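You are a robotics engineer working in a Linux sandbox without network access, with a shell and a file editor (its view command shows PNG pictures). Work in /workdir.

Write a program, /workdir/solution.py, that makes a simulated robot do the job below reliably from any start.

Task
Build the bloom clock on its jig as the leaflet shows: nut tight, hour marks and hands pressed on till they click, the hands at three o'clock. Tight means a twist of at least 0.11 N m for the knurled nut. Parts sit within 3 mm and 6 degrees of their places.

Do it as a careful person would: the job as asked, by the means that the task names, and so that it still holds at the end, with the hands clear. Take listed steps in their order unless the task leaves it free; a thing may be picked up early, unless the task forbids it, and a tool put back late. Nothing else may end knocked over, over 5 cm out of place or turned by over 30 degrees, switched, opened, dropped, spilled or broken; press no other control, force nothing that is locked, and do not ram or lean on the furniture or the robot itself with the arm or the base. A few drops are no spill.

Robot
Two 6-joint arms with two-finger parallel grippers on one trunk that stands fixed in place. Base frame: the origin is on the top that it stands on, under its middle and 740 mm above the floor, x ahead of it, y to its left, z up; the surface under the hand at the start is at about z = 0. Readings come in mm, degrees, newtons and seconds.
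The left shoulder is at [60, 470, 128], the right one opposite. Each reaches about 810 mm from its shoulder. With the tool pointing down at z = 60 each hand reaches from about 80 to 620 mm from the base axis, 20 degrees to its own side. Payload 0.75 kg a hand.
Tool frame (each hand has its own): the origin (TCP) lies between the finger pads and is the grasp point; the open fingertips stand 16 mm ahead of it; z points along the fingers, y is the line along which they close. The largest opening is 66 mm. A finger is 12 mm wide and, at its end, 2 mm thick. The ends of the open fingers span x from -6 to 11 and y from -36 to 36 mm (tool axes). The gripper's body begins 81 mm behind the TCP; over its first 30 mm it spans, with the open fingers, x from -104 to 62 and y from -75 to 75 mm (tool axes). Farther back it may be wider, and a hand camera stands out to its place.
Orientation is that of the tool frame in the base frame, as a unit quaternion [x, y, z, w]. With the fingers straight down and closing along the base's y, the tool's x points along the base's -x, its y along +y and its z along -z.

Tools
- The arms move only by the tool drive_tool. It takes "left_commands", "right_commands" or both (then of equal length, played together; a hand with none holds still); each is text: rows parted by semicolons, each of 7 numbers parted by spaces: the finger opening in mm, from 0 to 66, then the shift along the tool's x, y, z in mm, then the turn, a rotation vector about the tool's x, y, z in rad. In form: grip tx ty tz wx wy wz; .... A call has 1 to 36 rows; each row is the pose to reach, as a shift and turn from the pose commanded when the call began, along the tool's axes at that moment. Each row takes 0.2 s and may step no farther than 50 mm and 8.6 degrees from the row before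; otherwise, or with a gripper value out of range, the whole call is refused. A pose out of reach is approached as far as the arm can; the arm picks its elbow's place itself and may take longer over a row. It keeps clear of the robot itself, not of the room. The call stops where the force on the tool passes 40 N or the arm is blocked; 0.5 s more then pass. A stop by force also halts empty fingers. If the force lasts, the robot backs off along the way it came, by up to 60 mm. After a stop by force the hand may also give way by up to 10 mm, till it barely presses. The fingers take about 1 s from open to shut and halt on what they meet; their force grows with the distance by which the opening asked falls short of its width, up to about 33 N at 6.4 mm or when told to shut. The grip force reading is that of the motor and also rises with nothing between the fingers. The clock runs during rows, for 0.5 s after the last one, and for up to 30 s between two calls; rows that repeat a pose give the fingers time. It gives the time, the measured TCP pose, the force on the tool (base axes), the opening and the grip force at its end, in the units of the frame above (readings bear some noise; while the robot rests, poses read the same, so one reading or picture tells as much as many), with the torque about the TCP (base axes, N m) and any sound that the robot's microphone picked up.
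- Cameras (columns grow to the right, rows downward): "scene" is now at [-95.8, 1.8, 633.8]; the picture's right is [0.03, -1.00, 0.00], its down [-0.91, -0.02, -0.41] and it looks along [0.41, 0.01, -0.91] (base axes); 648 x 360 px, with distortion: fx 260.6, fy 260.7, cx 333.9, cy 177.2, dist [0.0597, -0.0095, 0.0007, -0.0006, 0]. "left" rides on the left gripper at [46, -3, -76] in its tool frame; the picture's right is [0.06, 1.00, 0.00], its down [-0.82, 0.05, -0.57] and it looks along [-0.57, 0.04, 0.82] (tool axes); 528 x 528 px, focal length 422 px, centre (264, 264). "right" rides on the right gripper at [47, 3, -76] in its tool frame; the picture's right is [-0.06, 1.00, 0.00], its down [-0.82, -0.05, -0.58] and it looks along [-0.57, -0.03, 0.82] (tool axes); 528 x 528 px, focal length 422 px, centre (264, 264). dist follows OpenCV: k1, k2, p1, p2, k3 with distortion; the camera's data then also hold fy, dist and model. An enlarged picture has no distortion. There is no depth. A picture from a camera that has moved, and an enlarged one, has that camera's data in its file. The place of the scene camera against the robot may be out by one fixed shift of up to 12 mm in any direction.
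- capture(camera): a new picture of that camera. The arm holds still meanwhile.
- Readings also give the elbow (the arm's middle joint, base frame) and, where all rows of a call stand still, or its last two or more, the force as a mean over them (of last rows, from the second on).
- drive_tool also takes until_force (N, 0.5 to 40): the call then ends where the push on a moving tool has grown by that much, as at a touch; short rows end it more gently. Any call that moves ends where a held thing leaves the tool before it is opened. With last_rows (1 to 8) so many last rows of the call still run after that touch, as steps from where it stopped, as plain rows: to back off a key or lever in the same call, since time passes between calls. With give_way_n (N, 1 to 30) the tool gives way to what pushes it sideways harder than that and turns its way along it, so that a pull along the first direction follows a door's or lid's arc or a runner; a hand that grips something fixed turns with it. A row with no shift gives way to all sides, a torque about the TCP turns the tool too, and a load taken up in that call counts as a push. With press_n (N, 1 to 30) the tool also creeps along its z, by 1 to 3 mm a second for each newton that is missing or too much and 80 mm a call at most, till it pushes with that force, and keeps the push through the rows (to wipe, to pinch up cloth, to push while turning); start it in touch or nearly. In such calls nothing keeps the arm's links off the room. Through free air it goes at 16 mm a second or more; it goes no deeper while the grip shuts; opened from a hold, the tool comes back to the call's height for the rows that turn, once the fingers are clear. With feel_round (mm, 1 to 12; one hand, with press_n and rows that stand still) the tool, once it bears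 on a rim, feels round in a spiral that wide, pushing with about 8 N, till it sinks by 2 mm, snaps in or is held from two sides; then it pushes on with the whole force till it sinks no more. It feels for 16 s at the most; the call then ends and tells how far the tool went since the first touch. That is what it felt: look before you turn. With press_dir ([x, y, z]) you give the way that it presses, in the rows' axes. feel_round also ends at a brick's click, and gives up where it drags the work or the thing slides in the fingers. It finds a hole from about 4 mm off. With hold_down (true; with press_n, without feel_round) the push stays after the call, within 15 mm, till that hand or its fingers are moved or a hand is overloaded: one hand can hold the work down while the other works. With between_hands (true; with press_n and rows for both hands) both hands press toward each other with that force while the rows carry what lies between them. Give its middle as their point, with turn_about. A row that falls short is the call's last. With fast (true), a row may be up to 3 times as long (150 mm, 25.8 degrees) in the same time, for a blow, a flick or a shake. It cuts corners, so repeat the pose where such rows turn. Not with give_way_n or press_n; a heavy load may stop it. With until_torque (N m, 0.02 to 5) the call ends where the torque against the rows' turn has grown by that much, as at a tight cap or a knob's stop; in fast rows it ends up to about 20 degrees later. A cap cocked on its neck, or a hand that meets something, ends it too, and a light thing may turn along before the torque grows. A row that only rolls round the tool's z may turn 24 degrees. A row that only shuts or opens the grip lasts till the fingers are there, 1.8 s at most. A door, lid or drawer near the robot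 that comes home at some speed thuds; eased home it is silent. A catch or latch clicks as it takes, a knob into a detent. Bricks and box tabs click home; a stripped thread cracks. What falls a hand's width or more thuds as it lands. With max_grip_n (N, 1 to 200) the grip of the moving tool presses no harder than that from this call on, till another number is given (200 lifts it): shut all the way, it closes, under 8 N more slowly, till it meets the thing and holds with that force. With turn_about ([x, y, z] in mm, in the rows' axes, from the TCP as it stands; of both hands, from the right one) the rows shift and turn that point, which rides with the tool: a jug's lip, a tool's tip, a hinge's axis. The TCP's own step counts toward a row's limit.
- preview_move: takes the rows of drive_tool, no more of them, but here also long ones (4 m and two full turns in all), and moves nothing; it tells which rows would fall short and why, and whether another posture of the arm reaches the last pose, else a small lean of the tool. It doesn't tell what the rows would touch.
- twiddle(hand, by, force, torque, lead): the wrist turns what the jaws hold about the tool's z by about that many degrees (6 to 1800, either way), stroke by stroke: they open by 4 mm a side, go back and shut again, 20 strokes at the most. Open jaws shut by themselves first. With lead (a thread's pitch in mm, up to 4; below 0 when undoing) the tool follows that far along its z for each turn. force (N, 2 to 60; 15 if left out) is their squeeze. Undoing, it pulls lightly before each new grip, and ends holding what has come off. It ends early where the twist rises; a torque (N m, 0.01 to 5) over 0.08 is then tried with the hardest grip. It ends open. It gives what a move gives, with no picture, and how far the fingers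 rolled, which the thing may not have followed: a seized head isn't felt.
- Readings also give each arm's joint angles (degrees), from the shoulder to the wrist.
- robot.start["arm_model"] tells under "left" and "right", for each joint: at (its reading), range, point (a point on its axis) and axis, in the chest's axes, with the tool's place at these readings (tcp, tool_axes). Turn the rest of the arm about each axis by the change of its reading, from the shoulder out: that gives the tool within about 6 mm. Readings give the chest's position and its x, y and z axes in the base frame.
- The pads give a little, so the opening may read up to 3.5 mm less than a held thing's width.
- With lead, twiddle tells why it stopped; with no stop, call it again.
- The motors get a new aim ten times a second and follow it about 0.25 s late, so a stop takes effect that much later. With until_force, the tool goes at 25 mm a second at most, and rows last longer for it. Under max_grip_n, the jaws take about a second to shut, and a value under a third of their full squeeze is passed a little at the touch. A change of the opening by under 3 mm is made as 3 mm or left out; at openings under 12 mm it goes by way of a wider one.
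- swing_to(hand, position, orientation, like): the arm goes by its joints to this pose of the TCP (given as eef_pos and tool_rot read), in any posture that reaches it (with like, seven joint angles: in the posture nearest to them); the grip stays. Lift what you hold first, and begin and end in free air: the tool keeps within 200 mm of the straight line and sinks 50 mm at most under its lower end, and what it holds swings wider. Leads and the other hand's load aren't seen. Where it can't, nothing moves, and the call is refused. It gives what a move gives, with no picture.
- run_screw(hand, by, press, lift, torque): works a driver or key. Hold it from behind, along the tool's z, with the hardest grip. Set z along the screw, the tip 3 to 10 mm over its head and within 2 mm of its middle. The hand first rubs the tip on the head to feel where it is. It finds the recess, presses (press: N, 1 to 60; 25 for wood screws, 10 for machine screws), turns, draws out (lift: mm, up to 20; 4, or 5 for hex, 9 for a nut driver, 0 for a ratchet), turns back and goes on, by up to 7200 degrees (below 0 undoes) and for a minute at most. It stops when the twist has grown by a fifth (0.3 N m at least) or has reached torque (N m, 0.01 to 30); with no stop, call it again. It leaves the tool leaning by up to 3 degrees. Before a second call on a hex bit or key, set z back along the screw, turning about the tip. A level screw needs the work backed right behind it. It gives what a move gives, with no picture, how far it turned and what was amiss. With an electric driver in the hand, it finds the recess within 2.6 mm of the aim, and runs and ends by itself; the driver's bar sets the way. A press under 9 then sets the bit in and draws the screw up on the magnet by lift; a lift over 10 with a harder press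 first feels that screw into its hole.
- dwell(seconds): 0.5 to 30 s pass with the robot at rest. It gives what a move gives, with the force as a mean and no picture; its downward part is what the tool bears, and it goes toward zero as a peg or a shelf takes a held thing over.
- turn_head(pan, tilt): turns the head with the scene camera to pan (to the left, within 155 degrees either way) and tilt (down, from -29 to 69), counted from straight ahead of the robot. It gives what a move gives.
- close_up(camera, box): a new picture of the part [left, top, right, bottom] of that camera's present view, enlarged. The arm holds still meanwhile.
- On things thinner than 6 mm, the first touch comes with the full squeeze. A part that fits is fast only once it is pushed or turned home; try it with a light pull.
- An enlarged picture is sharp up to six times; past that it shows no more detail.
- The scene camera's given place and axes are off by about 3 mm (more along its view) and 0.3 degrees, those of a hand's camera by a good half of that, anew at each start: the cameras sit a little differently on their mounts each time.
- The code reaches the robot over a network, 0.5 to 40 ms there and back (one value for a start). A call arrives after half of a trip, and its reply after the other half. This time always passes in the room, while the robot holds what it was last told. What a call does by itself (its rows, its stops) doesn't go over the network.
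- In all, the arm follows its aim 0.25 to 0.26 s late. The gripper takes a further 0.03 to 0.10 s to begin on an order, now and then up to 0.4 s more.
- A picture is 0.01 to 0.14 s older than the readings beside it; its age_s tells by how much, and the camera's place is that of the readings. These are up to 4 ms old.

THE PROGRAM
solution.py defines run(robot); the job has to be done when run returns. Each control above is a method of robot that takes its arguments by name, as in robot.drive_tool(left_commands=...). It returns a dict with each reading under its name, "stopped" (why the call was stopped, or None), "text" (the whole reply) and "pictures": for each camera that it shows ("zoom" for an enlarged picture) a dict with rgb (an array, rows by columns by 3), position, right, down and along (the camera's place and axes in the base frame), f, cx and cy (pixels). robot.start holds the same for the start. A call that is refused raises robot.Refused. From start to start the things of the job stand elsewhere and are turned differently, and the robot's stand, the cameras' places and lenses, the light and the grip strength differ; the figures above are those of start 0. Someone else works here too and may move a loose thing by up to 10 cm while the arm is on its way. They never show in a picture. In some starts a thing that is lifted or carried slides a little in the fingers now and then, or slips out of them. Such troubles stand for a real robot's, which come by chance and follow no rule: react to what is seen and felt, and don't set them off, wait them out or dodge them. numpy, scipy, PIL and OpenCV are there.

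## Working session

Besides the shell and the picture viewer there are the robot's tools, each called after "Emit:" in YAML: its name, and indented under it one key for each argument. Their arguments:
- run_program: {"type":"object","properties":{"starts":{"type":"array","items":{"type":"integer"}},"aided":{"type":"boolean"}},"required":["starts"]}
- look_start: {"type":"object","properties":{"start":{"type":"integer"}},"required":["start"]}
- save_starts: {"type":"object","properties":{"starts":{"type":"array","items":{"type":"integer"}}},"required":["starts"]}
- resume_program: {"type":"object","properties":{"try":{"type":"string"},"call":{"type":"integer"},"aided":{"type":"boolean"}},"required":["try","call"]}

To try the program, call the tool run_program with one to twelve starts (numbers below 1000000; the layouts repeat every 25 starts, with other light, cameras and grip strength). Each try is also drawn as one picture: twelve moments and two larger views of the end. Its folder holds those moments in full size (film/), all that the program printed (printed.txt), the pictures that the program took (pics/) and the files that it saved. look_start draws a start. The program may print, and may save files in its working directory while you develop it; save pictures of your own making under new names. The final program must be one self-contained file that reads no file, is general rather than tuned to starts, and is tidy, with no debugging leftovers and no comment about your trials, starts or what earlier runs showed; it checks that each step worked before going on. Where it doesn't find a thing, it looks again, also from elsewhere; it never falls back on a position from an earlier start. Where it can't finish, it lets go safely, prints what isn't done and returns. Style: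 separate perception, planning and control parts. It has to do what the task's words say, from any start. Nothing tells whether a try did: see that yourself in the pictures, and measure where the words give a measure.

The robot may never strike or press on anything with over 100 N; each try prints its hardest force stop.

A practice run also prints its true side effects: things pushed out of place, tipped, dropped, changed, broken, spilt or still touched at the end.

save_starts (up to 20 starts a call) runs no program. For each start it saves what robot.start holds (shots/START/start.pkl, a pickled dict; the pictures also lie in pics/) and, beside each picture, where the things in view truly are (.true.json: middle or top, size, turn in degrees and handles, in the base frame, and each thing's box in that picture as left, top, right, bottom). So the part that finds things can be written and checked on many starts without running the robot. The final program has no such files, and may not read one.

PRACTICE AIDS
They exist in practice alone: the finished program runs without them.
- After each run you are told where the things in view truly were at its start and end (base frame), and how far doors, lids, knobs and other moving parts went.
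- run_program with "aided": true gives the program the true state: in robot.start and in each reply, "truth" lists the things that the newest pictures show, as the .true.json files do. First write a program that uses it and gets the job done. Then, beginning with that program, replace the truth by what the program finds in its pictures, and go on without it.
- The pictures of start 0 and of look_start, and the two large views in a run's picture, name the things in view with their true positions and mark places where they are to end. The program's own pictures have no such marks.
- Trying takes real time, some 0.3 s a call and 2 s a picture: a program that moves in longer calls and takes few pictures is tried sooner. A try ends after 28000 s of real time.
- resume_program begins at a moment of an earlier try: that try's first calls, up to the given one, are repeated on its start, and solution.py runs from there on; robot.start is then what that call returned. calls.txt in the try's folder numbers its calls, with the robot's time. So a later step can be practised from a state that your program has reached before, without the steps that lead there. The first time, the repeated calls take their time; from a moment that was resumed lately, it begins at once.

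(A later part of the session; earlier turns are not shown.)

```bash
cd /workdir && cat src/s_job.py src/r_pair.py exp/main.py exp/trace.py
```

```text
# ======================================================================================
# The job
# ======================================================================================

class Supply:
    """Finds the loose parts and gets them into the right hand."""

    def __init__(self, rig, hands):
        self.rig, self.bench, self.hands, self.hand = rig, rig.bench, hands, hands[0]

    @property
    def eye(self):
        return self.rig.cameras.present("scene").eye

    def examined(self, part):
        """A loose part as it is known from a close look; None if nothing is made out there."""
        if self.bench.is_examined(part):
            return part
        hand = self.hand if flat_distance(part.frame[:3, 3], self.hand.arm.base[:3, 3]) < 660 else self.hands[1]
        found = hand.examine(part)
        self.bench.replace(part, found)
        return found

    def surveyed(self, kind):
        """What the scene camera takes for parts of a kind; what seems to be of another size comes last."""
        self.rig.survey()
        return sorted((part for part in self.bench.loose if family(part.kind) == family(kind)), key=lambda part: part.kind != kind)

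    def searched(self, kind):
        """What the hands' cameras, going over the bench, take for further parts of a kind."""
        for y, x in product((-200, -380, -20, 160, -520), (150, 330, 480)):
            hand = self.hands[y > 100]
            if hand.look_at(np.array([x, y, 70.0]), 240, best_pitch=30):
                view = overhead([self.rig.cameras.whole(hand.side)], BENCH_LOW, BENCH_HIGH, 1.5)
                found = [part for part in find_parts(view, self.bench) if family(part.kind) == family(kind)]
                trace("search", None, None, at=[x, y], n=len(found))
                yield from (part for part in found if flat_distance(part.frame[:3, 3], view.eye) < view.eye[2]
                            and not any(same_part(part, known) for known in self.bench.loose))

    def relay(self, part, seats):
        """Lays a part that can't go straight to a seat where it can; tells whether that was possible."""
        stops = plan_stopovers(self.bench, self.eye, self.hand.arm.base, part.kind, seats, [part])
        for hand in self.hands:
            _, grasp = plan_grasp(self.bench.solids([part]), hand.arm.base, part, stops, final=False)
            if grasp is not None:
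                hand.pick(part, grasp)
                hand.measure_held()
                hand.set_down(stops)
                return True
        return False

    def move_aside(self, part):
        """Takes a part in any way and lays it on a free spot as it is; tells whether that was possible."""
        for hand in self.hands:
            grasp = plan_rough_grasp(self.bench.solids([part]), hand.arm.base, part)
            if grasp is not None:
                trace("aside", None, None, p=part.frame[:3, 3], axis=part.frame[:3, 2], opening=grasp.opening)
                hand.pick(part, grasp)
                self.put_away(hand, hand.part.frame[:3, :3])
                return True
        return False

    def make_room(self, part):
        """Moves a cramped part aside, or else one of its neighbours; tells whether that was possible."""
        near = sorted(self.bench.loose, key=lambda other: flat_distance(middle_of(other), middle_of(part)))
        near = (self.examined(other) for other in near if flat_distance(middle_of(other), middle_of(part)) < 75)
        return any(other is not None and self.move_aside(other) for other in near)

    def take(self, kind, seats):
        """Picks a part up, or else lays one more handily."""
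        for look in (self.surveyed, self.searched):
            awkward = []
            for part in map(self.examined, look(kind)):
                if part is not None and part.kind == kind:
                    _, grasp = plan_grasp(self.bench.solids([part]), self.hand.arm.base, part, seats)
                    if grasp is not None:
                        self.hand.pick(part, grasp)
                        self.hand.measure_held()
                        return
                    awkward.append(part)
                    trace("awkward", None, None, p=part.frame[:3, 3], axis=part.frame[:3, 2])
                    if look == self.searched:
                        break
            if any(self.relay(part, seats) for part in awkward) or any(self.make_room(part) for part in awkward):
                return
        raise Trouble(f"no {kind} can be taken")

    def bring(self, kind, seats):
        """Gets a part into the hand and over one of some seats, and tells which."""
        hand = self.hand
        for _ in range(6):
            if hand.held is None:
                self.take(kind, seats)
            if hand.held is not None and hand.held.kind == kind and hand.seat_among(seats) is not None:
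                seat = hand.hover(seats)
                hand.measure_held()
                return seat
            if hand.held is not None:
                self.put_away(hand)
        raise Trouble(f"the {kind} can't be brought to its place")

    def put_away(self, hand, turn=None):
        """Lays a held part on a free spot: so that it stays, or else leaning as it does with a turn."""
        seats = [(0, part.frame) for part in ways_to_rest(hand.held.kind, self.bench.things(), self.eye, turn)]
        if turn is None and hand.seat_among(seats) is None:
            self.put_away(hand, hand.part.frame[:3, :3])
        else:
            hand.set_down(seats, measure=turn is None)

    def recover(self):
        for hand in self.hands:
            hand.recover()
            if hand.held is not None:
                try:
                    hand.measure_held()
                except Trouble:
                    self.put_away(hand, hand.part.frame[:3, :3])
            if hand.held is not None and hand is not self.hand:
                self.put_away(hand)


class Job:
    """The steps of the leaflet. Each can be begun anew after a mishap."""

    def __init__(self, robot):
        self.rig = Rig(robot)
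        self.bench, self.cameras = self.rig.bench, self.rig.cameras
        self.hand, self.pair = Hand(self.rig, "right"), Pair(self.rig)
        self.supply = Supply(self.rig, [self.hand, Hand(self.rig, "left")])
        self.movement = self.nut = None
        self.clicks = None  # how many had been heard before a part was set in that is not home yet

    def steps(self):
        marks = [(f"{size} {number + 1}", partial(self.fit_mark, size))
                 for size in ("large mark", "small mark") for number in range(HOUR_SIZE.count(size))]
        return [("finding the kit", self.rig.set_up), ("measuring the jig", self.measure_jig), ("movement", self.fit_movement),
                ("washer", self.fit_washer), ("face", self.fit_face), ("nut", self.fit_nut), ("tightening the nut", self.tighten_nut),
                ("measuring the face", self.measure_face), *marks,
                ("hour hand", partial(self.fit_hand, "hour hand", 3)), ("minute hand", partial(self.fit_hand, "minute hand", 12))]

    def recover(self):
        self.pair.recover()
        self.supply.recover()

    def measure_jig(self):
        bench = self.bench
        if not self.hand.look_at(apply(bench.jig, 52 * UP), 200):
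            raise Trouble("there is no place from which to look at the jig")
        view = self.hand.close_view(apply(bench.jig, 30 * UP), 110)
        jig, share, _ = fit_outline([view], jig_outline, bench.jig, (2, 2, 0.5, 0, 0, 1), (3, 1.5, 0.8, 0.4))
        trace("jig", view, jig, d=jig[:3, 3] - bench.jig[:3, 3], share=share)
        if share < 0.5:
            raise Trouble("the jig is not where it was seen")
        bench.jig = jig

    def bring_to_shaft(self, kind, turn):
        """Lets a part down over the movement's shaft; gives its seat."""
        seat = self.supply.bring(kind, [(0, pose(apply(self.movement, SEAT_HEIGHT[kind] * UP), turn))])
        self.movement = locate_shaft(self.hand.close_view(apply(self.movement, 38 * UP), 20), self.movement, SEAT_HEIGHT[kind])
        seat = pose(apply(self.movement, SEAT_HEIGHT[kind] * UP), seat[:3, :3])
        self.hand.lower(seat)
        return seat

    def leave(self, seat, within):
        """Lets go of a part that is not pressed on, and makes sure that it lies in its seat; gives it as it is seen."""
        part = Part(self.hand.let_go().kind, seat)
        view = self.hand.view_of(part, 6)
        seen = measure_part(view, [part], 4)
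        trace("left", view, seen, part=part)
        if seen is None or flat_distance(seen.frame[:3, 3], seat[:3, 3]) > within:
            raise Trouble(f"the {part.kind} does not lie in its place")
        self.bench.fitted.append(seen)
        return seen

    def fit_movement(self):
        seat = self.supply.bring("movement", [(0, pose([*self.bench.jig[:2, 3], NEST_FLOOR], self.bench.jig[:3, :3]))])
        self.hand.lower(seat)
        self.movement = self.leave(seat, 2.5).frame

    def fit_washer(self):
        self.leave(self.bring_to_shaft("washer", np.eye(3)), 2.5)

    def fit_face(self):
        pair, bench = self.pair, self.bench
        self.rig.survey()
        bench.face = self.rig.locate_face()[1]
        shaft = locate_shaft(self.cameras.close("scene", apply(self.movement, 35 * UP), 30), self.movement, FACE_HEIGHT - NEST_FLOOR)
        seat = pose([*shaft[:2, 3], FACE_HEIGHT], bench.jig[:3, :3])
        pair.take(seat)
        pair.lift(FACE_HEIGHT + 60)
        pair.bring_to(shifted(seat, 60 * UP), 5, 20)
        pair.bring_to(shifted(seat, 32 * UP), 0.8)
        pair.bring_to(shifted(seat, 17.5 * UP), 0.5, 4)
        pair.carry(shifted(seat, -1.5 * UP), 3)
        pair.let_go()
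        pair.look()
        bench.face = pair.face
        if np.linalg.norm(pair.face[:3, 3] - seat[:3, 3]) > 2.5 or np.linalg.norm(turn_vector(seat[:3, :3].T @ pair.face[:3, :3])) > 3.5:
            raise Trouble("the face does not lie in its place")
        bench.face = pose([*pair.face[:2, 3], FACE_HEIGHT], rot_z(heading(pair.face[:3, 0])))

    def fit_nut(self):
        self.nut = self.leave(shifted(self.bring_to_shaft("nut", np.eye(3)), LOOSE_HEIGHT["nut"] * UP), 3.0)

    def tighten_nut(self):
        hand, seat = self.hand, self.movement @ pose(SEAT_HEIGHT["nut"] * UP)
        hand.arm.grip = GRIPS["nut"].width + RELEASE
        hand.stand_over(self.nut.frame[:3, 3], HOVER, -150)
        for _ in range(14):
            self.nut, tight = hand.turn_nut(self.nut, seat)
            if tight:
                hand.arm.slide(backed(hand.arm.tool, HOVER))
                self.bench.fitted = [Part("nut", seat) if part.kind == "nut" else part for part in self.bench.fitted]
                return
        raise Trouble("the nut does not come tight")

    def measure_face(self):
        """Measures the face anew now that it is fixed, and the arm against it."""
        self.rig.make_way()
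        self.rig.calibrate_scene([FACE_HEIGHT])
        self.rig.calibrate(self.hand.arm, 5)
        trace("face", None, None, p=self.bench.face[:3, 3], yaw=heading(self.bench.face[:3, 0]), m=self.movement[:3, 3])
        self.movement = pose([*self.bench.face[:2, 3], NEST_FLOOR], self.movement[:3, :3])

    def set_in(self, seat, clicks):
        """Presses the held part into its seat, as hard as the grip allows, and lets go of it."""
        hand = self.hand
        hand.press(hand.held.frame[:3, 3], clicks, (10, 15, 20))
        trace("pushed", None, None, off=hand.part.frame[:3, 3] - seat[:3, 3], clicks=self.rig.link.clicks - clicks)
        self.bench.fitted.append(Part(hand.held.kind, seat))
        self.clicks = clicks
        hand.let_go()

    def press_home(self):
        """Presses from above on the part that was set in last, if it has not clicked yet."""
        part = self.bench.fitted[-1]
        if self.rig.link.clicks == self.clicks:
            seen = self.hand.see_seated(part)
            if seen is None:
                self.bench.fitted.pop()
                self.clicks = None
                raise Trouble(f"the {part.kind} has not stayed in its place")
            self.hand.tap(seen, self.clicks)
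        if self.rig.link.clicks == self.clicks:
            raise Trouble(f"the {part.kind} does not click")
        self.clicks = None

    def fit_mark(self, size):
        if self.clicks is None:
            face = self.bench.face
            holes = {hour: face @ pose(HOUR_HOLES[hour] - MARK_PIN * UP) for hour in range(12) if HOUR_SIZE[hour] == size}
            free = [hole for hole in holes.values() if not any(same_part(Part(size, hole), part) for part in self.bench.fitted)]
            seat = self.supply.bring(size, [(0, hole) for hole in free])
            hour = min(holes, key=lambda hour: flat_distance(holes[hour][:3, 3], seat[:3, 3]))
            hole = locate_hole(self.hand.close_view(apply(face, HOUR_HOLES[hour]), 14), face, hour)
            trace("hole", None, None, hour=hour, d=hole - apply(face, HOUR_HOLES[hour]), pitch=angle_between(self.hand.held.frame[:3, 2], -UP))
            seat, clicks = pose(hole - MARK_PIN * UP, seat[:3, :3]), self.rig.link.clicks
            self.hand.lower(seat)
            self.set_in(seat, clicks)
        self.press_home()

    def fit_hand(self, kind, hour):
        hand = self.hand
        if self.clicks is None:
            twelve = heading(self.bench.face[:3, 0] + self.bench.jig[:3, 0])
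            clicks, seat = self.rig.link.clicks, self.bring_to_shaft(kind, rot_z(twelve - 30 * hour))
            if self.rig.link.clicks == clicks:
                hand.measure_held()
                if abs(wrap(heading(hand.part.frame[:3, 0]) - heading(seat[:3, 0]))) > 2.0:
                    raise Trouble(f"the {kind} has turned in the fingers")
            self.set_in(seat, clicks)
        self.press_home()
        hand.see_seated(self.bench.fitted[-1])


# ======================================================================================
# Control: carrying the face with both hands
# ======================================================================================

class Pair:
    """Carries the face level between the open fingers of both hands, which press lightly on its rim."""

    SQUEEZE = 7.0

    def __init__(self, rig):
        self.rig, self.bench, self.arms = rig, rig.bench, rig.arms
        self.frame = self.face = self.origin = self.bearings = None
        self.bite = self.gap = self.squeeze = 0.0

    def move(self, frame, gap=0.0, squeeze=SQUEEZE, stride=10.0):
        """Takes the frame that the hands stand round to a new pose, changing their gap and their squeeze on the way."""
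        step = inverse(self.frame) @ frame
        shares = gentle_shares(max(np.linalg.norm(step[:3, 3]) / stride, np.linalg.norm(turn_vector(step[:3, :3])) / 2.5,
                                   abs(gap - self.gap) / 3, abs(squeeze - self.squeeze) / 2))
        aims = {}
        for side, arm in self.arms.items():
            postures, biases = [], []
            for share in (0, *shares):
                between = blend(self.frame, frame, share)
                postures.append(joints_for(arm.base, between @ tool_at_rim(self.bearings[side], self.bite, self.gap + share * (gap - self.gap))))
                if postures[-1] is None:
                    raise Trouble("a pose is out of reach")
                inward = -between[:3, :3] @ rot_z(self.bearings[side])[:, 0]
                biases.append(arm.bias_for(postures[-1], rim_point(self.bite), inward * (self.squeeze + share * (squeeze - self.squeeze))))
            aims[arm] = list(arm.aims_through(postures[1:], postures[0]) + np.array(biases[1:] + biases[-1:] * 2))
        self.frame, self.gap, self.squeeze = frame, gap, squeeze
        drive_together(aims)

    def look(self):
        """Notes the face's pose as the scene camera sees it, if it is about where it is thought to be."""
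        guess = self.face
        view = self.rig.cameras.close("scene", guess[:3, 3], 110)
        face = fit_face(view, search_face(view, guess, 8, face_variants(view, guess, np.arange(-4.5, 5, 1.5), (-4, 0, 4))), 5)
        trace("face", view, face, off=None if face is None else face[:3, 3] - guess[:3, 3], turn=None if face is None else turn_vector(face[:3, :3] @ guess[:3, :3].T), z=None if face is None else face[2, 3])
        if face is None:
            raise Trouble("the face is not where it should be")
        self.face = face

    def take(self, seat):
        """Closes both hands on the face's rim."""
        self.face = self.bench.face
        self.origin = pose(self.face[:3, 3], rot_z(heading(self.face[:3, 0])))
        self.bite, self.gap, self.squeeze = np.clip(self.origin[2, 3] - FACE_THICKNESS - 3, 0, 10), RIM_GAP, 0.0
        bases = {side: arm.base for side, arm in self.arms.items()}
        self.bearings = plan_rim_hold(self.bench.solids(face=False), bases, self.origin, seat, self.bite)
        self.frame = shifted(self.origin, 40 * UP)
        for side, arm in self.arms.items():
            arm.grip = RIM_OPENING
            self.rig.travel(arm, posture(arm.base, self.frame @ tool_at_rim(self.bearings[side], self.bite, RIM_GAP)))
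        self.look()
        if flat_distance(self.face[:3, 3], self.origin[:3, 3]) > 3:
            raise Trouble("the face has been moved")
        self.move(self.origin, RIM_GAP, 0)
        self.move(self.origin, 0, 0)
        self.move(self.origin)
        self.face = self.origin

    def carry(self, goal, stride=10.0):
        self.move(goal @ inverse(self.face) @ self.frame, stride=stride)
        self.face = goal

    def bring_to(self, goal, within, stride=10.0):
        """Moves the face till it is seen at a pose."""
        for _ in range(6):
            self.carry(goal, stride)
            self.look()
            if flat_distance(self.face[:3, 3], goal[:3, 3]) < within and np.linalg.norm(turn_vector(self.face[:3, :3] @ goal[:3, :3].T)) < 1 + within / 2:
                return

    def lift(self, height):
        self.carry(shifted(self.face, (height - self.face[2, 3]) * UP))

    def let_go(self):
        self.move(self.frame, 0, 0)
        self.move(self.frame, RIM_GAP, 0)
        self.move(shifted(self.frame, 40 * UP), RIM_GAP, 0)

    def recover(self):
        """After a mishap, puts the face back where it was taken."""
        if self.squeeze > 0:
            self.lift(FACE_HEIGHT + 60)
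            self.carry(shifted(self.origin, (FACE_HEIGHT + 60 - self.origin[2, 3]) * UP), 20)
            self.carry(self.origin)
            self.let_go()
def make(robot):
    J=Job(robot); J.rig.extra=dict(hand=J.hand,lefthand=J.supply.hands[1],pair=J.pair,job=J); return J.rig
def job(robot):
    rig,stage=begin(robot,make); J=rig.extra['job']; steps=J.steps(); names=[n for n,_ in steps]
    at=0 if stage is None else names.index(stage)+1
    for name,step in steps[at:]:
        if name in SKIP: continue
        for k in range(5):
            try:
                if k: J.recover()
                step(); break
            except Trouble as t: trace('TROUBLE',None,None,why=str(t))
        else: print('FAILED at',name); return
        checkpoint(name)
    rig.make_way(); print('done')
SKIP=[]


import pickle,time,os,glob
np.set_printoptions(precision=2, suppress=True, linewidth=200)
_T=[]; _R=[None]; LOG=[]
def small(v):
    d=dict(v.__dict__); d['rgb']=np.clip(d['rgb'],0,255).astype(np.uint8); d['channels']={}; return d
def now():
    return max(a.reply['time'] for a in _R[0].arms.values()) if _R[0] else 0
def trace(tag,view,result,**kw):
    n=len(_T); _T.append(tag); txt=f'{n:3d} t={now():.0f} {tag}'
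    kw={k:(tuple(v) if isinstance(v,Part) else v) for k,v in kw.items()}
    if isinstance(result,Part):
        txt+=f' {result.kind} {result.frame[:3,3]} tilt {angle_between(result.frame[:3,2],UP):.1f} {LOG}'
        if 'part' in kw: d=inverse(kw['part'][1])@result.frame; txt+=f' d={result.frame[:3,3]-kw["part"][1][:3,3]} {turn_vector(d[:3,:3])}'
    elif view is not None and 'part' in kw: txt+=f' NONE {kw["part"][0]} {kw["part"][1][:3,3]} {LOG}'
    txt+=''.join(f' {k}={np.round(np.array(v,float),2) if not isinstance(v,str) else v}' for k,v in kw.items() if k!='part' and np.size(v)<13)
    open('trace.txt','a').write(txt.replace('np.float64','')+'\n')
    if view is not None:
        pickle.dump((tag,small(view),tuple(result) if isinstance(result,Part) else result,kw,{s:(a.tool,a.opening) for s,a in _R[0].arms.items()}),open(f'v{n:03d}.pkl','wb'))
_drive=drive_together
def drive_together(aims,**o):
    try: _drive(aims,**o)
    finally:
        for self,rows in aims.items():
            r=self.reply; extra=[l for l in r['text'].split('\n') if not l.startswith(('left','right','time','chest','head'))]
            P_,A_=joint_axes(self.stated_base,self.read); F_=np.array(r[self.side+'_wrist_force']); tau=-((np.cross(self.stated[:3,3]-P_,F_)/1000+r[self.side+'_ft_torque'])*A_).sum(1)
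            open('tau.txt','a').write(' '.join(f'{x:.3f}' for x in (r['time'],self.side=='right',*tau,*(self.aim-self.aim_for(self.joints)),*self.joints))+'\n')
            open('drive.txt','a').write(f"{r['time']:.1f} {self.side[0]} n={len(rows)} {self.tool[:3,3]} q={self.joints.round(1)} F={np.array(r[self.side+'_wrist_force'])} op={self.opening} gf={r[self.side+'_grasp_force']} {r['stopped'] or ''} {extra or ''}\n")
_settle=Arm.settle
def _slog(self,point,target,within,*a,**k):
    t=self.reply['time']; ok=_settle(self,point,target,within,*a,**k); trace('settle',None,None,ok=ok,secs=self.reply['time']-t,miss=target-apply(self.tool,point)); return ok
Arm.settle=_slog
class _Proxy:
    def __init__(s,robot): s._r=robot; s.start=robot.start; s.Refused=robot.Refused; s.calls=0; s.last_time=0; s.timed_call=0
    def __getattr__(s,name):
        f=getattr(s._r,name)
        def call(*a,**k):
            s.calls+=1; r=f(*a,**k)
            if 'time' in r: s.last_time=r['time']; s.timed_call=s.calls
            return r
        return call
def _plain(x):
    if isinstance(x,tuple) and hasattr(x,'_fields'): return ('@'+type(x).__name__,[_plain(v) for v in x],id(x))
    if isinstance(x,list): return [_plain(v) for v in x]
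    if isinstance(x,dict): return {k:_plain(v) for k,v in x.items()}
    return x
def _fancy(x,memo):
    if isinstance(x,tuple) and x and isinstance(x[0],str) and x[0][:1]=='@':
        if x[2] not in memo: memo[x[2]]=globals()[x[0][1:]](*[_fancy(v,memo) for v in x[1]])
        return memo[x[2]]
    if isinstance(x,list): return [_fancy(v,memo) for v in x]
    if isinstance(x,dict): return {k:_fancy(v,memo) for k,v in x.items()}
    return x
def _holders(rig): return dict(cal=rig.calibration,bench=rig.bench,cams=rig.cameras,rig=rig,**rig.arms,**getattr(rig,'extra',{}))
def checkpoint(name):
    rig=_R[0]; rob=rig.link.robot; ok=(np.ndarray,list,dict,tuple,float,int,str,bool,type(None))
    r=rob.dwell(seconds=0.5)
    state={k:{n:_plain(v) for n,v in o.__dict__.items() if isinstance(v,ok) and n not in('arms','extra')} for k,o in _holders(rig).items()}
    run=os.path.basename(os.getcwd())
    pickle.dump(dict(name=name,start=dict(rob.start),calls=rob.calls,time=r['time'],n=len(_T),state=state),open(f'/workdir/ckpt/{run}_{rob.calls}_{r["time"]:.1f}.pkl','wb'))
    open('trace.txt','a').write(f'== checkpoint {name} call {rob.calls} t={r["time"]:.1f}\n')
def begin(robot,make=None):
    rob=_Proxy(robot); t=robot.start['time']; ck=None
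    if t>1:
        s=os.getcwd().split('_')[-1]; s=[p for p in os.path.basename(os.getcwd()).split('_') if p.startswith('start')][0]
        fs=sorted(glob.glob(f'/workdir/ckpt/*_{s}_*.pkl'),key=lambda f:abs(float(f[:-4].split('_')[-1])-t))
        ck=pickle.load(open(fs[0],'rb')); rob.start=ck['start']; rob.calls=ck['calls']; _T.extend([0]*ck['n']); print('resumed',fs[0],t)
    rig=(make or Rig)(rob); _R[0]=rig
    if ck:
        memo={}
        for k,o in _holders(rig).items(): o.__dict__.update(_fancy(ck['state'].get(k,{}),memo))
        for a in rig.arms.values(): a.take(robot.start)
    return rig,ck and ck['name']

def run(robot):
    import traceback
    try: job(robot)
    except Exception: open('trace.txt','a').write(traceback.format_exc()); print('EXC')
```

```bash
cd /workdir && cat src/l_plan.py src/l_transfer.py src/l_zface.py
```

```text
# ======================================================================================
# Planning: postures, ways and looks
# ======================================================================================

# About where a hand's camera is in the tool frame, and the way from there to the fingertips.
EYE = np.mean(list(CAMERA_PLACE.values()), 0)
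SIGHT = unit(np.array([-43.0, 0.0, 89.0]))


def elbow_room(base, joints):
    """How much farther the back of the elbow may go toward the wall."""
    return apply(base, rot_z(joints[0]) @ rot_y(joints[1]) @ (UPPER_ARM * UP))[1] - ELBOW_LEAST_Y


def posture(base, tool):
    """Joint angles for a tool pose, if they lie within the ranges that are used."""
    joints = joints_for(base, tool)
    usable = joints is not None and np.all((joints > JOINT_LOW) & (joints < JOINT_HIGH)) and elbow_room(base, joints) > 0
    return joints if usable else None


def strain(joints):
    """How awkward a posture is."""
    return max(0, 75 - joints[2]) / 8 + (joints[3] / 60) ** 2 + max(0, 45 - joints[4]) / 12 + (joints[5] / 110) ** 2


def park_posture(base):
    """Where an arm waits, out of the scene camera's way."""
    return posture(base, pose(base[:3, 3] * [1, 0.8, 0] + [240, 0, 300], TOOL_DOWN))


def raised(base, joints, height):
    """A posture lifted till the TCP is at least this high, and drawn in or out as far as that needs."""
    tool = tool_pose(base, joints)
    inward = -rot_z(joints[0])[:, 0]
    for pull in sorted(range(-200, 200, 20), key=abs):
        result = posture(base, shifted(tool, max(0, height - tool[2, 3]) * UP + pull * inward))
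        if result is not None:
            return result
    return joints


def leg_size(base, start, end):
    """How far the TCP goes and how far the tool turns between two postures, at the quickest rate on the way."""
    tools = [tool_pose(base, joints) for joints in np.linspace(start, end, 5)]
    steps = [inverse(before) @ after for before, after in zip(tools, tools[1:])]
    return (4 * max(np.linalg.norm(step[:3, 3]) for step in steps),
            4 * max(np.linalg.norm(turn_vector(step[:3, :3])) for step in steps))


def gentle_shares(strides):
    """The share of a way that is done after each row, if it is so many full strides long and begins and ends gently."""
    count = int(strides) + 3
    paces = np.minimum(np.minimum(np.arange(count) + 1, count - np.arange(count)), 3)
    return np.cumsum(paces) / paces.sum()


def plan_slide(base, start, goal, stride):
    """Postures, one for each row, that take the tool straight from one pose to another."""
    step = inverse(start) @ goal
    strides = max(np.linalg.norm(step[:3, 3]) / stride, np.linalg.norm(turn_vector(step[:3, :3])) / 5)
    postures = [joints_for(base, blend(start, goal, share)) for share in gentle_shares(strides)]
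    if any(joints is None for joints in postures):
        raise Trouble("a pose is out of reach")
    return postures


def fewest_joints(rates, miss, enough):
    """A change of one or two of the finer joints that makes up for a miss, given how each joint moves the point."""
    best = (np.inf, None)
    for chosen in ([], [0], [4], [3], [0, 4], [3, 4], [0, 3]):
        change = np.zeros(6)
        if chosen:
            change[chosen] = np.linalg.lstsq(rates[chosen].T, miss, rcond=None)[0]
        left = np.linalg.norm(miss - change @ rates)
        effort = np.abs(change) @ np.linalg.norm(rates, axis=1) / max(np.linalg.norm(miss), 1e-3)
        best = min(best, (100 * max(0, left - enough) + len(chosen) + effort + 0.4 * (3 in chosen), change), key=lambda pair: pair[0])
    return best[1]


def plan_way(solids, base, start, goal, opening, held=None, keep=25.0):
    """Postures between which an arm can go straight, as low as it keeps clear. The ends may lie nearer to things."""
    ends = [(tool_pose(base, joints)[:3, 3], clearance(solids, base, joints, opening, held, keep)) for joints in (start, goal)]
    least_room = min(elbow_room(base, start), 0) - 3

    def free(before, after, growth):
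        length, turn = leg_size(base, before, after)
        for joints in np.linspace(before, after, int(length / 15 + turn / 8) + 2):
            place = tool_pose(base, joints)[:3, 3]
            need = min(keep, *(gap - 1 + growth * np.linalg.norm(place - end) for end, gap in ends))
            if elbow_room(base, joints) < least_room or clearance(solids, base, joints, opening, held, keep) < need:
                return False
        return True

    def drawn_back(joints, distance):
        result = posture(base, backed(tool_pose(base, joints), distance))
        return joints if result is None else result

    for growth, (first, last) in product((0.15, 0.03), product((0, 45), repeat=2)):
        out, back = drawn_back(start, first), drawn_back(goal, last)
        for middle, height in product(([], [park_posture(base)]), (0, 60, 100, 130, 170, 230, 300)):
            way = [start, out, raised(base, out, height), *middle, raised(base, back, height), back, goal]
            way = way[:1] + [after for before, after in zip(way, way[1:]) if np.abs(after - before).max() > 1e-3]
            if all(free(before, after, growth) for before, after in zip(way, way[1:])):
                return way[1:]
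    raise Trouble("there is no free way")


def looking(target, distance, turn):
    """The tool pose with this turn whose camera has a point in line with the fingertips."""
    return pose(target - turn @ (EYE + distance * SIGHT), turn)


def in_sight(solids, eye, point, radius):
    """Whether a ball round a point can be seen, but for what is right next to it."""
    span = np.linalg.norm(eye - point)
    steps = np.arange(2 * radius + 6, span, 4.0)
    line = point + steps[:, None] * (eye - point) / span
    return all(np.all(solid.distance(line) > radius * (1 - steps / span)) for solid in solids)


def merged(bench, found, eye):
    """The loose parts, from those found in a new picture and those known before."""
    solids, parts = bench.solids(bench.loose), list(found)
    for old in bench.loose:
        near = [new for new in parts if same_part(new, old)]
        hidden = not in_sight(solids, eye, middle_of(old) + 3 * UP, 0) or not in_sight(solids, eye + [0, 0, -40], middle_of(old), 0)
        if near and bench.is_examined(old) or hidden:
            parts = [new for new in parts if not any(new is other for other in near)] + [old]
    return parts


def plan_look(solids, base, target, distance, opening, avoid=(), best_pitch=0):
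    """An easy posture, if any, from which the hand's camera sees a point, from other sides than those to be avoided."""
    options = []
    for yaw, pitch in product(range(-165, 181, 15), (0, -15, 15, -30, 30)):
        tool = looking(target, distance, tool_turn(yaw, pitch))
        joints = posture(base, tool)
        if joints is not None and all(angle_between(tool[:3, :3] @ SIGHT, sight) > 20 for sight in avoid):
            options.append((strain(joints) + abs(pitch - best_pitch) / 20, joints, apply(tool, EYE)))
    for _, joints, eye in sorted(options, key=lambda option: option[0]):
        if in_sight(solids, eye, target, 8) and clearance(solids, base, joints, opening) > 15:
            return joints
    return None


def plan_face_looks(solids, base, face, count, keep):
    """Postures from which a hand's camera sees the face, as unlike each other as may be; an easy one comes first."""
    options, outward = [], heading(face[:3, 3] - base[:3, 3])
    for distance, bearing, slant, roll in product((230, 330, 450, 600), (-50, -20, 0, 20, 50), (10, 30, 45, 57), (-100, -45, 0, 45, 100)):
        turn = tool_turn(outward + bearing + roll)
        turn = swing_onto(turn @ SIGHT, rot_z(outward + bearing) @ rot_y(-slant) @ -UP) @ turn
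        joints = posture(base, looking(face[:3, 3], distance, turn))
        if joints is not None and joints[1] > -25 and clearance(solids, base, joints, WIDE_OPEN, None, keep + 1) > keep:
            options.append((strain(joints) + abs(distance - 330) / 50 + slant / 30, joints))
    chosen = [joints for _, joints in sorted(options, key=lambda option: option[0])[:1]]
    while 0 < len(chosen) < min(count, len(options)):
        chosen.append(max((joints for _, joints in options),
                          key=lambda joints: min(np.linalg.norm((joints - other) * [2, 2, 2, 1, 1.5, 0.6]) for other in chosen)))
    return chosen[:1] + sorted(chosen[1:], key=lambda joints: joints[5])


# ======================================================================================
# Planning: grasps and transfers
# ======================================================================================

# How a part is to be taken: the tool's pose in the part's frame, and the fingers' opening on the way in.
Grasp = namedtuple("Grasp", "tool opening")
HOVER = 28.0
RELEASE = 8.0


def squared(held):
    """A round part in the tool frame, turned about its axis so that its y lies across the fingers."""
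    if held.kind not in ROUND:
        return held
    return Part(held.kind, held.frame @ pose(rotation=rot_z(heading(held.frame[1]) - 90)))


def spins_of(frame):
    """The turns about a levelled frame's axis at which the fingers close level."""
    return range(0, 360, 15) if abs(frame[2, 2]) > 0.97 else (0, 180)


def equivalents(kind, frame):
    """The frames in which a part would sit the same."""
    spins = spins_of(frame) if kind in ROUND else range(0, 360, 90 if kind == "movement" else 360)
    return [frame @ pose(rotation=rot_z(spin)) for spin in spins]


def tool_on(kind, spin, pitch):
    """The tool's pose in a part's frame, with the fingertips as far down its sides as they may be."""
    grip, turn, slant = GRIPS[kind], tool_turn(spin, pitch), wrap(pitch, 180)
    if abs(slant) > 62:
        return pose(grip.middle * UP - turn @ (FINGERTIPS - 2 * UP), turn)
    aside = -2.6 if kind == "nut" and pitch == 0 else np.clip(-slant / 22, -2, 2)
    beyond = grip.middle - grip.lowest - (5 - abs(aside)) * abs(np.sin(np.radians(slant)))
    return pose((grip.middle + beyond * np.sign(turn[2, 2])) * UP - turn @ (FINGERTIPS + [aside, 0, 0]), turn)


def approach(tool):
    """The poses by which a hand comes to a grasp and leaves it."""
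    return [backed(tool, distance) for distance in (0, 10, HOVER)] + [shifted(tool, HOVER * UP)]


def hover_over(tool, rise):
    """A pose this much higher, and shifted so that the hand's camera sees past what it holds."""
    sight = tool[:3, :3] @ SIGHT
    away = unit(tool[:3, 0] * [-1, -1, 0])
    return shifted(tool, rise * UP + 18 * away * (1 if sight @ away > -0.1 else -1))


def pose_cost(base, tool):
    """How awkward a tool pose is; infinite if it can't be had."""
    lean = angle_between(tool[:3, 2], -UP)
    joints = posture(base, tool) if lean < 61 else None
    return np.inf if joints is None else strain(joints) + (lean / 25) ** 2


def sight_cost(kind, spin):
    """A clock hand is best held with its blade aslant toward the camera, where it shows and hides nothing."""
    aslant = abs(wrap(spin))
    return 0 if kind not in BLADE_LENGTH or 105 <= aslant <= 150 else 2 if aslant in (0, 90) else np.inf


def room_cost(solids, base, tools, opening):
    """How cramped the first of some poses is; infinite if the hand can't be at each of them."""
    postures = [posture(base, tool) for tool in (shifted(tools[0], 5 * UP), *tools)]
    if any(joints is None for joints in postures) or any(clearance(solids, base, joints, opening + 2, None, 1) < 0.5 for joints in postures[1:]):
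        return np.inf
    return 4 - clearance(solids, base, postures[0], opening + 12, None, 4)


def cheapest(options, extra):
    """Of (cost, option) pairs, the option whose cost is least once extra(option) is added, with that cost."""
    best = (np.inf, None)
    for cost, option in sorted(options, key=lambda pair: pair[0]):
        if cost >= best[0]:
            break
        best = min(best, (cost + extra(option), option), key=lambda pair: pair[0])
    return best


def plan_seating(solids, base, held, seats, slack=0.0):
    """Of the seats, listed with a cost each, the best one for a part that is held so, and its whole cost."""
    back = inverse(held.frame)

    def room(seat):
        tool = shifted(seat @ back, slack * UP)
        tools = [tool, backed(tool, HOVER / 2), backed(tool, HOVER), hover_over(tool, 20 + GATES[held.kind][0][0])]
        return room_cost(solids, base, tools, GRIPS[held.kind].width + RELEASE)

    return cheapest([(cost + pose_cost(base, frame @ back), frame) for cost, seat in seats for frame in equivalents(held.kind, seat)], room)


def plan_grasp(solids, base, part, seats, final=True):
    """The best way to take a part so that it can be brought to one of the seats, final ones or not, and its cost."""
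    kind, frame = part
    steep = kind in MARKS and (tilt_of(frame) > 15 or any(tilt_of(seat) > 15 for _, seat in seats))
    pitches = range(-175, 181, 5) if steep else {sense * pitch for pitch in (0, 10, 18, 25, 32, 39, 46) for sense in (-1, 1)}
    seatings = {}

    def rest_of_cost(option):
        spin, pitch, opening = option
        key = (pitch, 0 if kind in ROUND else spin)
        if key not in seatings:
            seatings[key] = plan_seating(solids, base, Part(kind, inverse(tool_on(kind, key[1], pitch))), seats)[0]
        if seatings[key] == np.inf:
            return np.inf
        return seatings[key] + room_cost(solids, base, approach(frame @ tool_on(kind, spin, pitch)), opening)

    poses = [(pose_cost(base, frame @ tool_on(kind, spin, pitch)) + (sight_cost(kind, spin) if final else 0), spin, pitch)
             for spin in spins_of(frame) for pitch in pitches]
    cost, option = cheapest([(cost + extra, (spin, pitch, GRIPS[kind].width + gap))
                             for cost, spin, pitch in poses for gap, extra in ((12, 0), (6, 2))], rest_of_cost)
    return cost, option and Grasp(tool_on(kind, *option[:2]), option[2])


def plan_rough_grasp(solids, base, part):
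    """Any hold on a part for which there is room, across whichever of its sides; None if there is none."""
    corners = apply(part.frame, np.concatenate([turned_body(piece) for piece in PIECES[part.kind]]))
    options = []
    for yaw, pitch, aside in product(range(0, 360, 10), (0, -15, 15, -30, 30), (0, -2.5, 2.5, -4.5, 4.5)):
        turn = tool_turn(yaw, pitch)
        across = (corners - middle_of(part)) @ turn[:, 1]
        tips = middle_of(part) + turn[:, 1] * (across.max() + across.min()) / 2
        tips[2] = corners[:, 2].min() + 0.3 * np.ptp(corners[:, 2]) + 4 * abs(np.sin(np.radians(pitch)))
        tool = pose(tips - turn @ (FINGERTIPS + [aside, 0, 0]), turn)
        options.append((pose_cost(base, tool) + abs(aside) + np.ptp(across) / 2, Grasp(inverse(part.frame) @ tool, np.ptp(across) + 4.5)))
    return cheapest(options, lambda grasp: room_cost(solids, base, approach(part.frame @ grasp.tool), grasp.opening))[1]


def plan_tap(solids, base, top, opening):
    """The tool pose that sets the corners of both fingertips on a point."""
    tools = [pose(top - turn @ FINGER_CORNER, turn) for turn in (tool_turn(yaw, 8) for yaw in range(0, 360, 15))]
    _, tool = cheapest([(pose_cost(base, tool), tool) for tool in tools], lambda tool: room_cost(solids, base, approach(tool), opening))
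    if tool is None:
        raise Trouble("there is no room to press from above")
    return tool


def free_spots(things, eye, count):
    """Places on the table, well apart, that are roomy, handy for the right arm and in the scene camera's sight."""
    points = np.array(list(product(range(130, 471, 20), range(-430, 31, 20), [10.0])))
    room = np.min([thing.distance(points) for thing in things], 0)
    worth = np.minimum(room, 110) - 0.15 * np.abs(np.linalg.norm((points - SHOULDER["right"])[:, :2], axis=1) - 340)
    spots = []
    for index in np.argsort(-worth):
        apart = all(flat_distance(points[index], spot) > 90 for spot in spots)
        if len(spots) < count and apart and room[index] > 35 and in_sight(things, eye, points[index], 8):
            spots.append(points[index] * [1, 1, 0])
    return spots


def ways_to_rest(kind, things, eye, turn=None):
    """Ways to lay a part on a free spot of the table: so that it stays, or else leaning as it does with a turn."""
    if turn is not None:
        turns = [rot_z(way) @ turn for way in range(0, 360, 30)]
    else:
        turns = [rot_z(way) for way in range(0, 360, 45 if kind in BLADE_LENGTH else 360)]
        turns += [rot_z(way) @ rot_y(90) for way in range(0, 360, 45) if kind in MARKS]
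    parts = [resting(kind, spot, 0, turn) for spot in free_spots(things, eye, 3) for turn in turns]
    return [part for part in parts if min(thing.distance(part_balls(part)[:, :3]).min() for thing in things) > 10]


def plan_stopovers(bench, eye, base, kind, seats, without=()):
    """Those of them from which an arm can take the part on to one of the seats, with a cost each."""
    solids = bench.solids(without)
    stops = [(plan_grasp(solids, base, part, seats)[0], part.frame) for part in ways_to_rest(kind, bench.things(without), eye)]
    return [(cost, frame) for cost, frame in stops if cost < np.inf]


# ======================================================================================
# Planning: the face between two hands
# ======================================================================================

RIM_OPENING = 50.0
RIM_LEAN = 26.0
RIM_GAP = 9.0


def rim_point(bite):
    """The point of the tool frame between the fingers' far edges, this high over their ends."""
    return np.array([np.interp(bite, FINGER[:, 0], FINGER[:, 1]), 0, FINGERTIP_Z - bite])


def tool_at_rim(bearing, bite, gap=0.0):
    """In the face's frame, the pose of a hand whose two fingers lean under the rim at a bearing, or stand off it by a gap."""
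    half = RIM_OPENING / 2 + np.interp(bite, FINGER[:, 0], FINGER[:, 3])
    turn = tool_turn(bearing + 180, -RIM_LEAN)
    touch = rot_z(bearing) @ [np.sqrt(FACE_RADIUS ** 2 - half ** 2) + gap, 0, -FACE_THICKNESS]
    return pose(touch - turn @ rim_point(bite), turn)


def plan_rim_hold(solids, bases, face, seat, bite):
    """For each hand, the bearing in the face's frame at which it best takes the face to bring it to its seat."""
    def spread(bearing):
        return {"left": bearing, "right": bearing + 180}

    def cost(bearing):
        total = 0.0
        for (side, own), frame in product(spread(bearing).items(), (face, seat)):
            tools = [frame @ tool_at_rim(own, bite, gap) for gap in (0, RIM_GAP)] + [shifted(frame @ tool_at_rim(own, bite), 50 * UP)]
            postures = [posture(bases[side], tool) for tool in tools]
            if any(joints is None for joints in postures):
                return np.inf
            room = min(clearance(solids, bases[side], joints, RIM_OPENING, None, 10) for joints in postures)
            total += np.inf if room < 1.5 else max(map(strain, postures)) + (10 - room) / 2
        return total

    least, bearing = min((cost(bearing), bearing) for bearing in range(20, 161, 5))
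    if least == np.inf:
        raise Trouble("there is no room for both hands at the face's rim")
    return spread(bearing)
```

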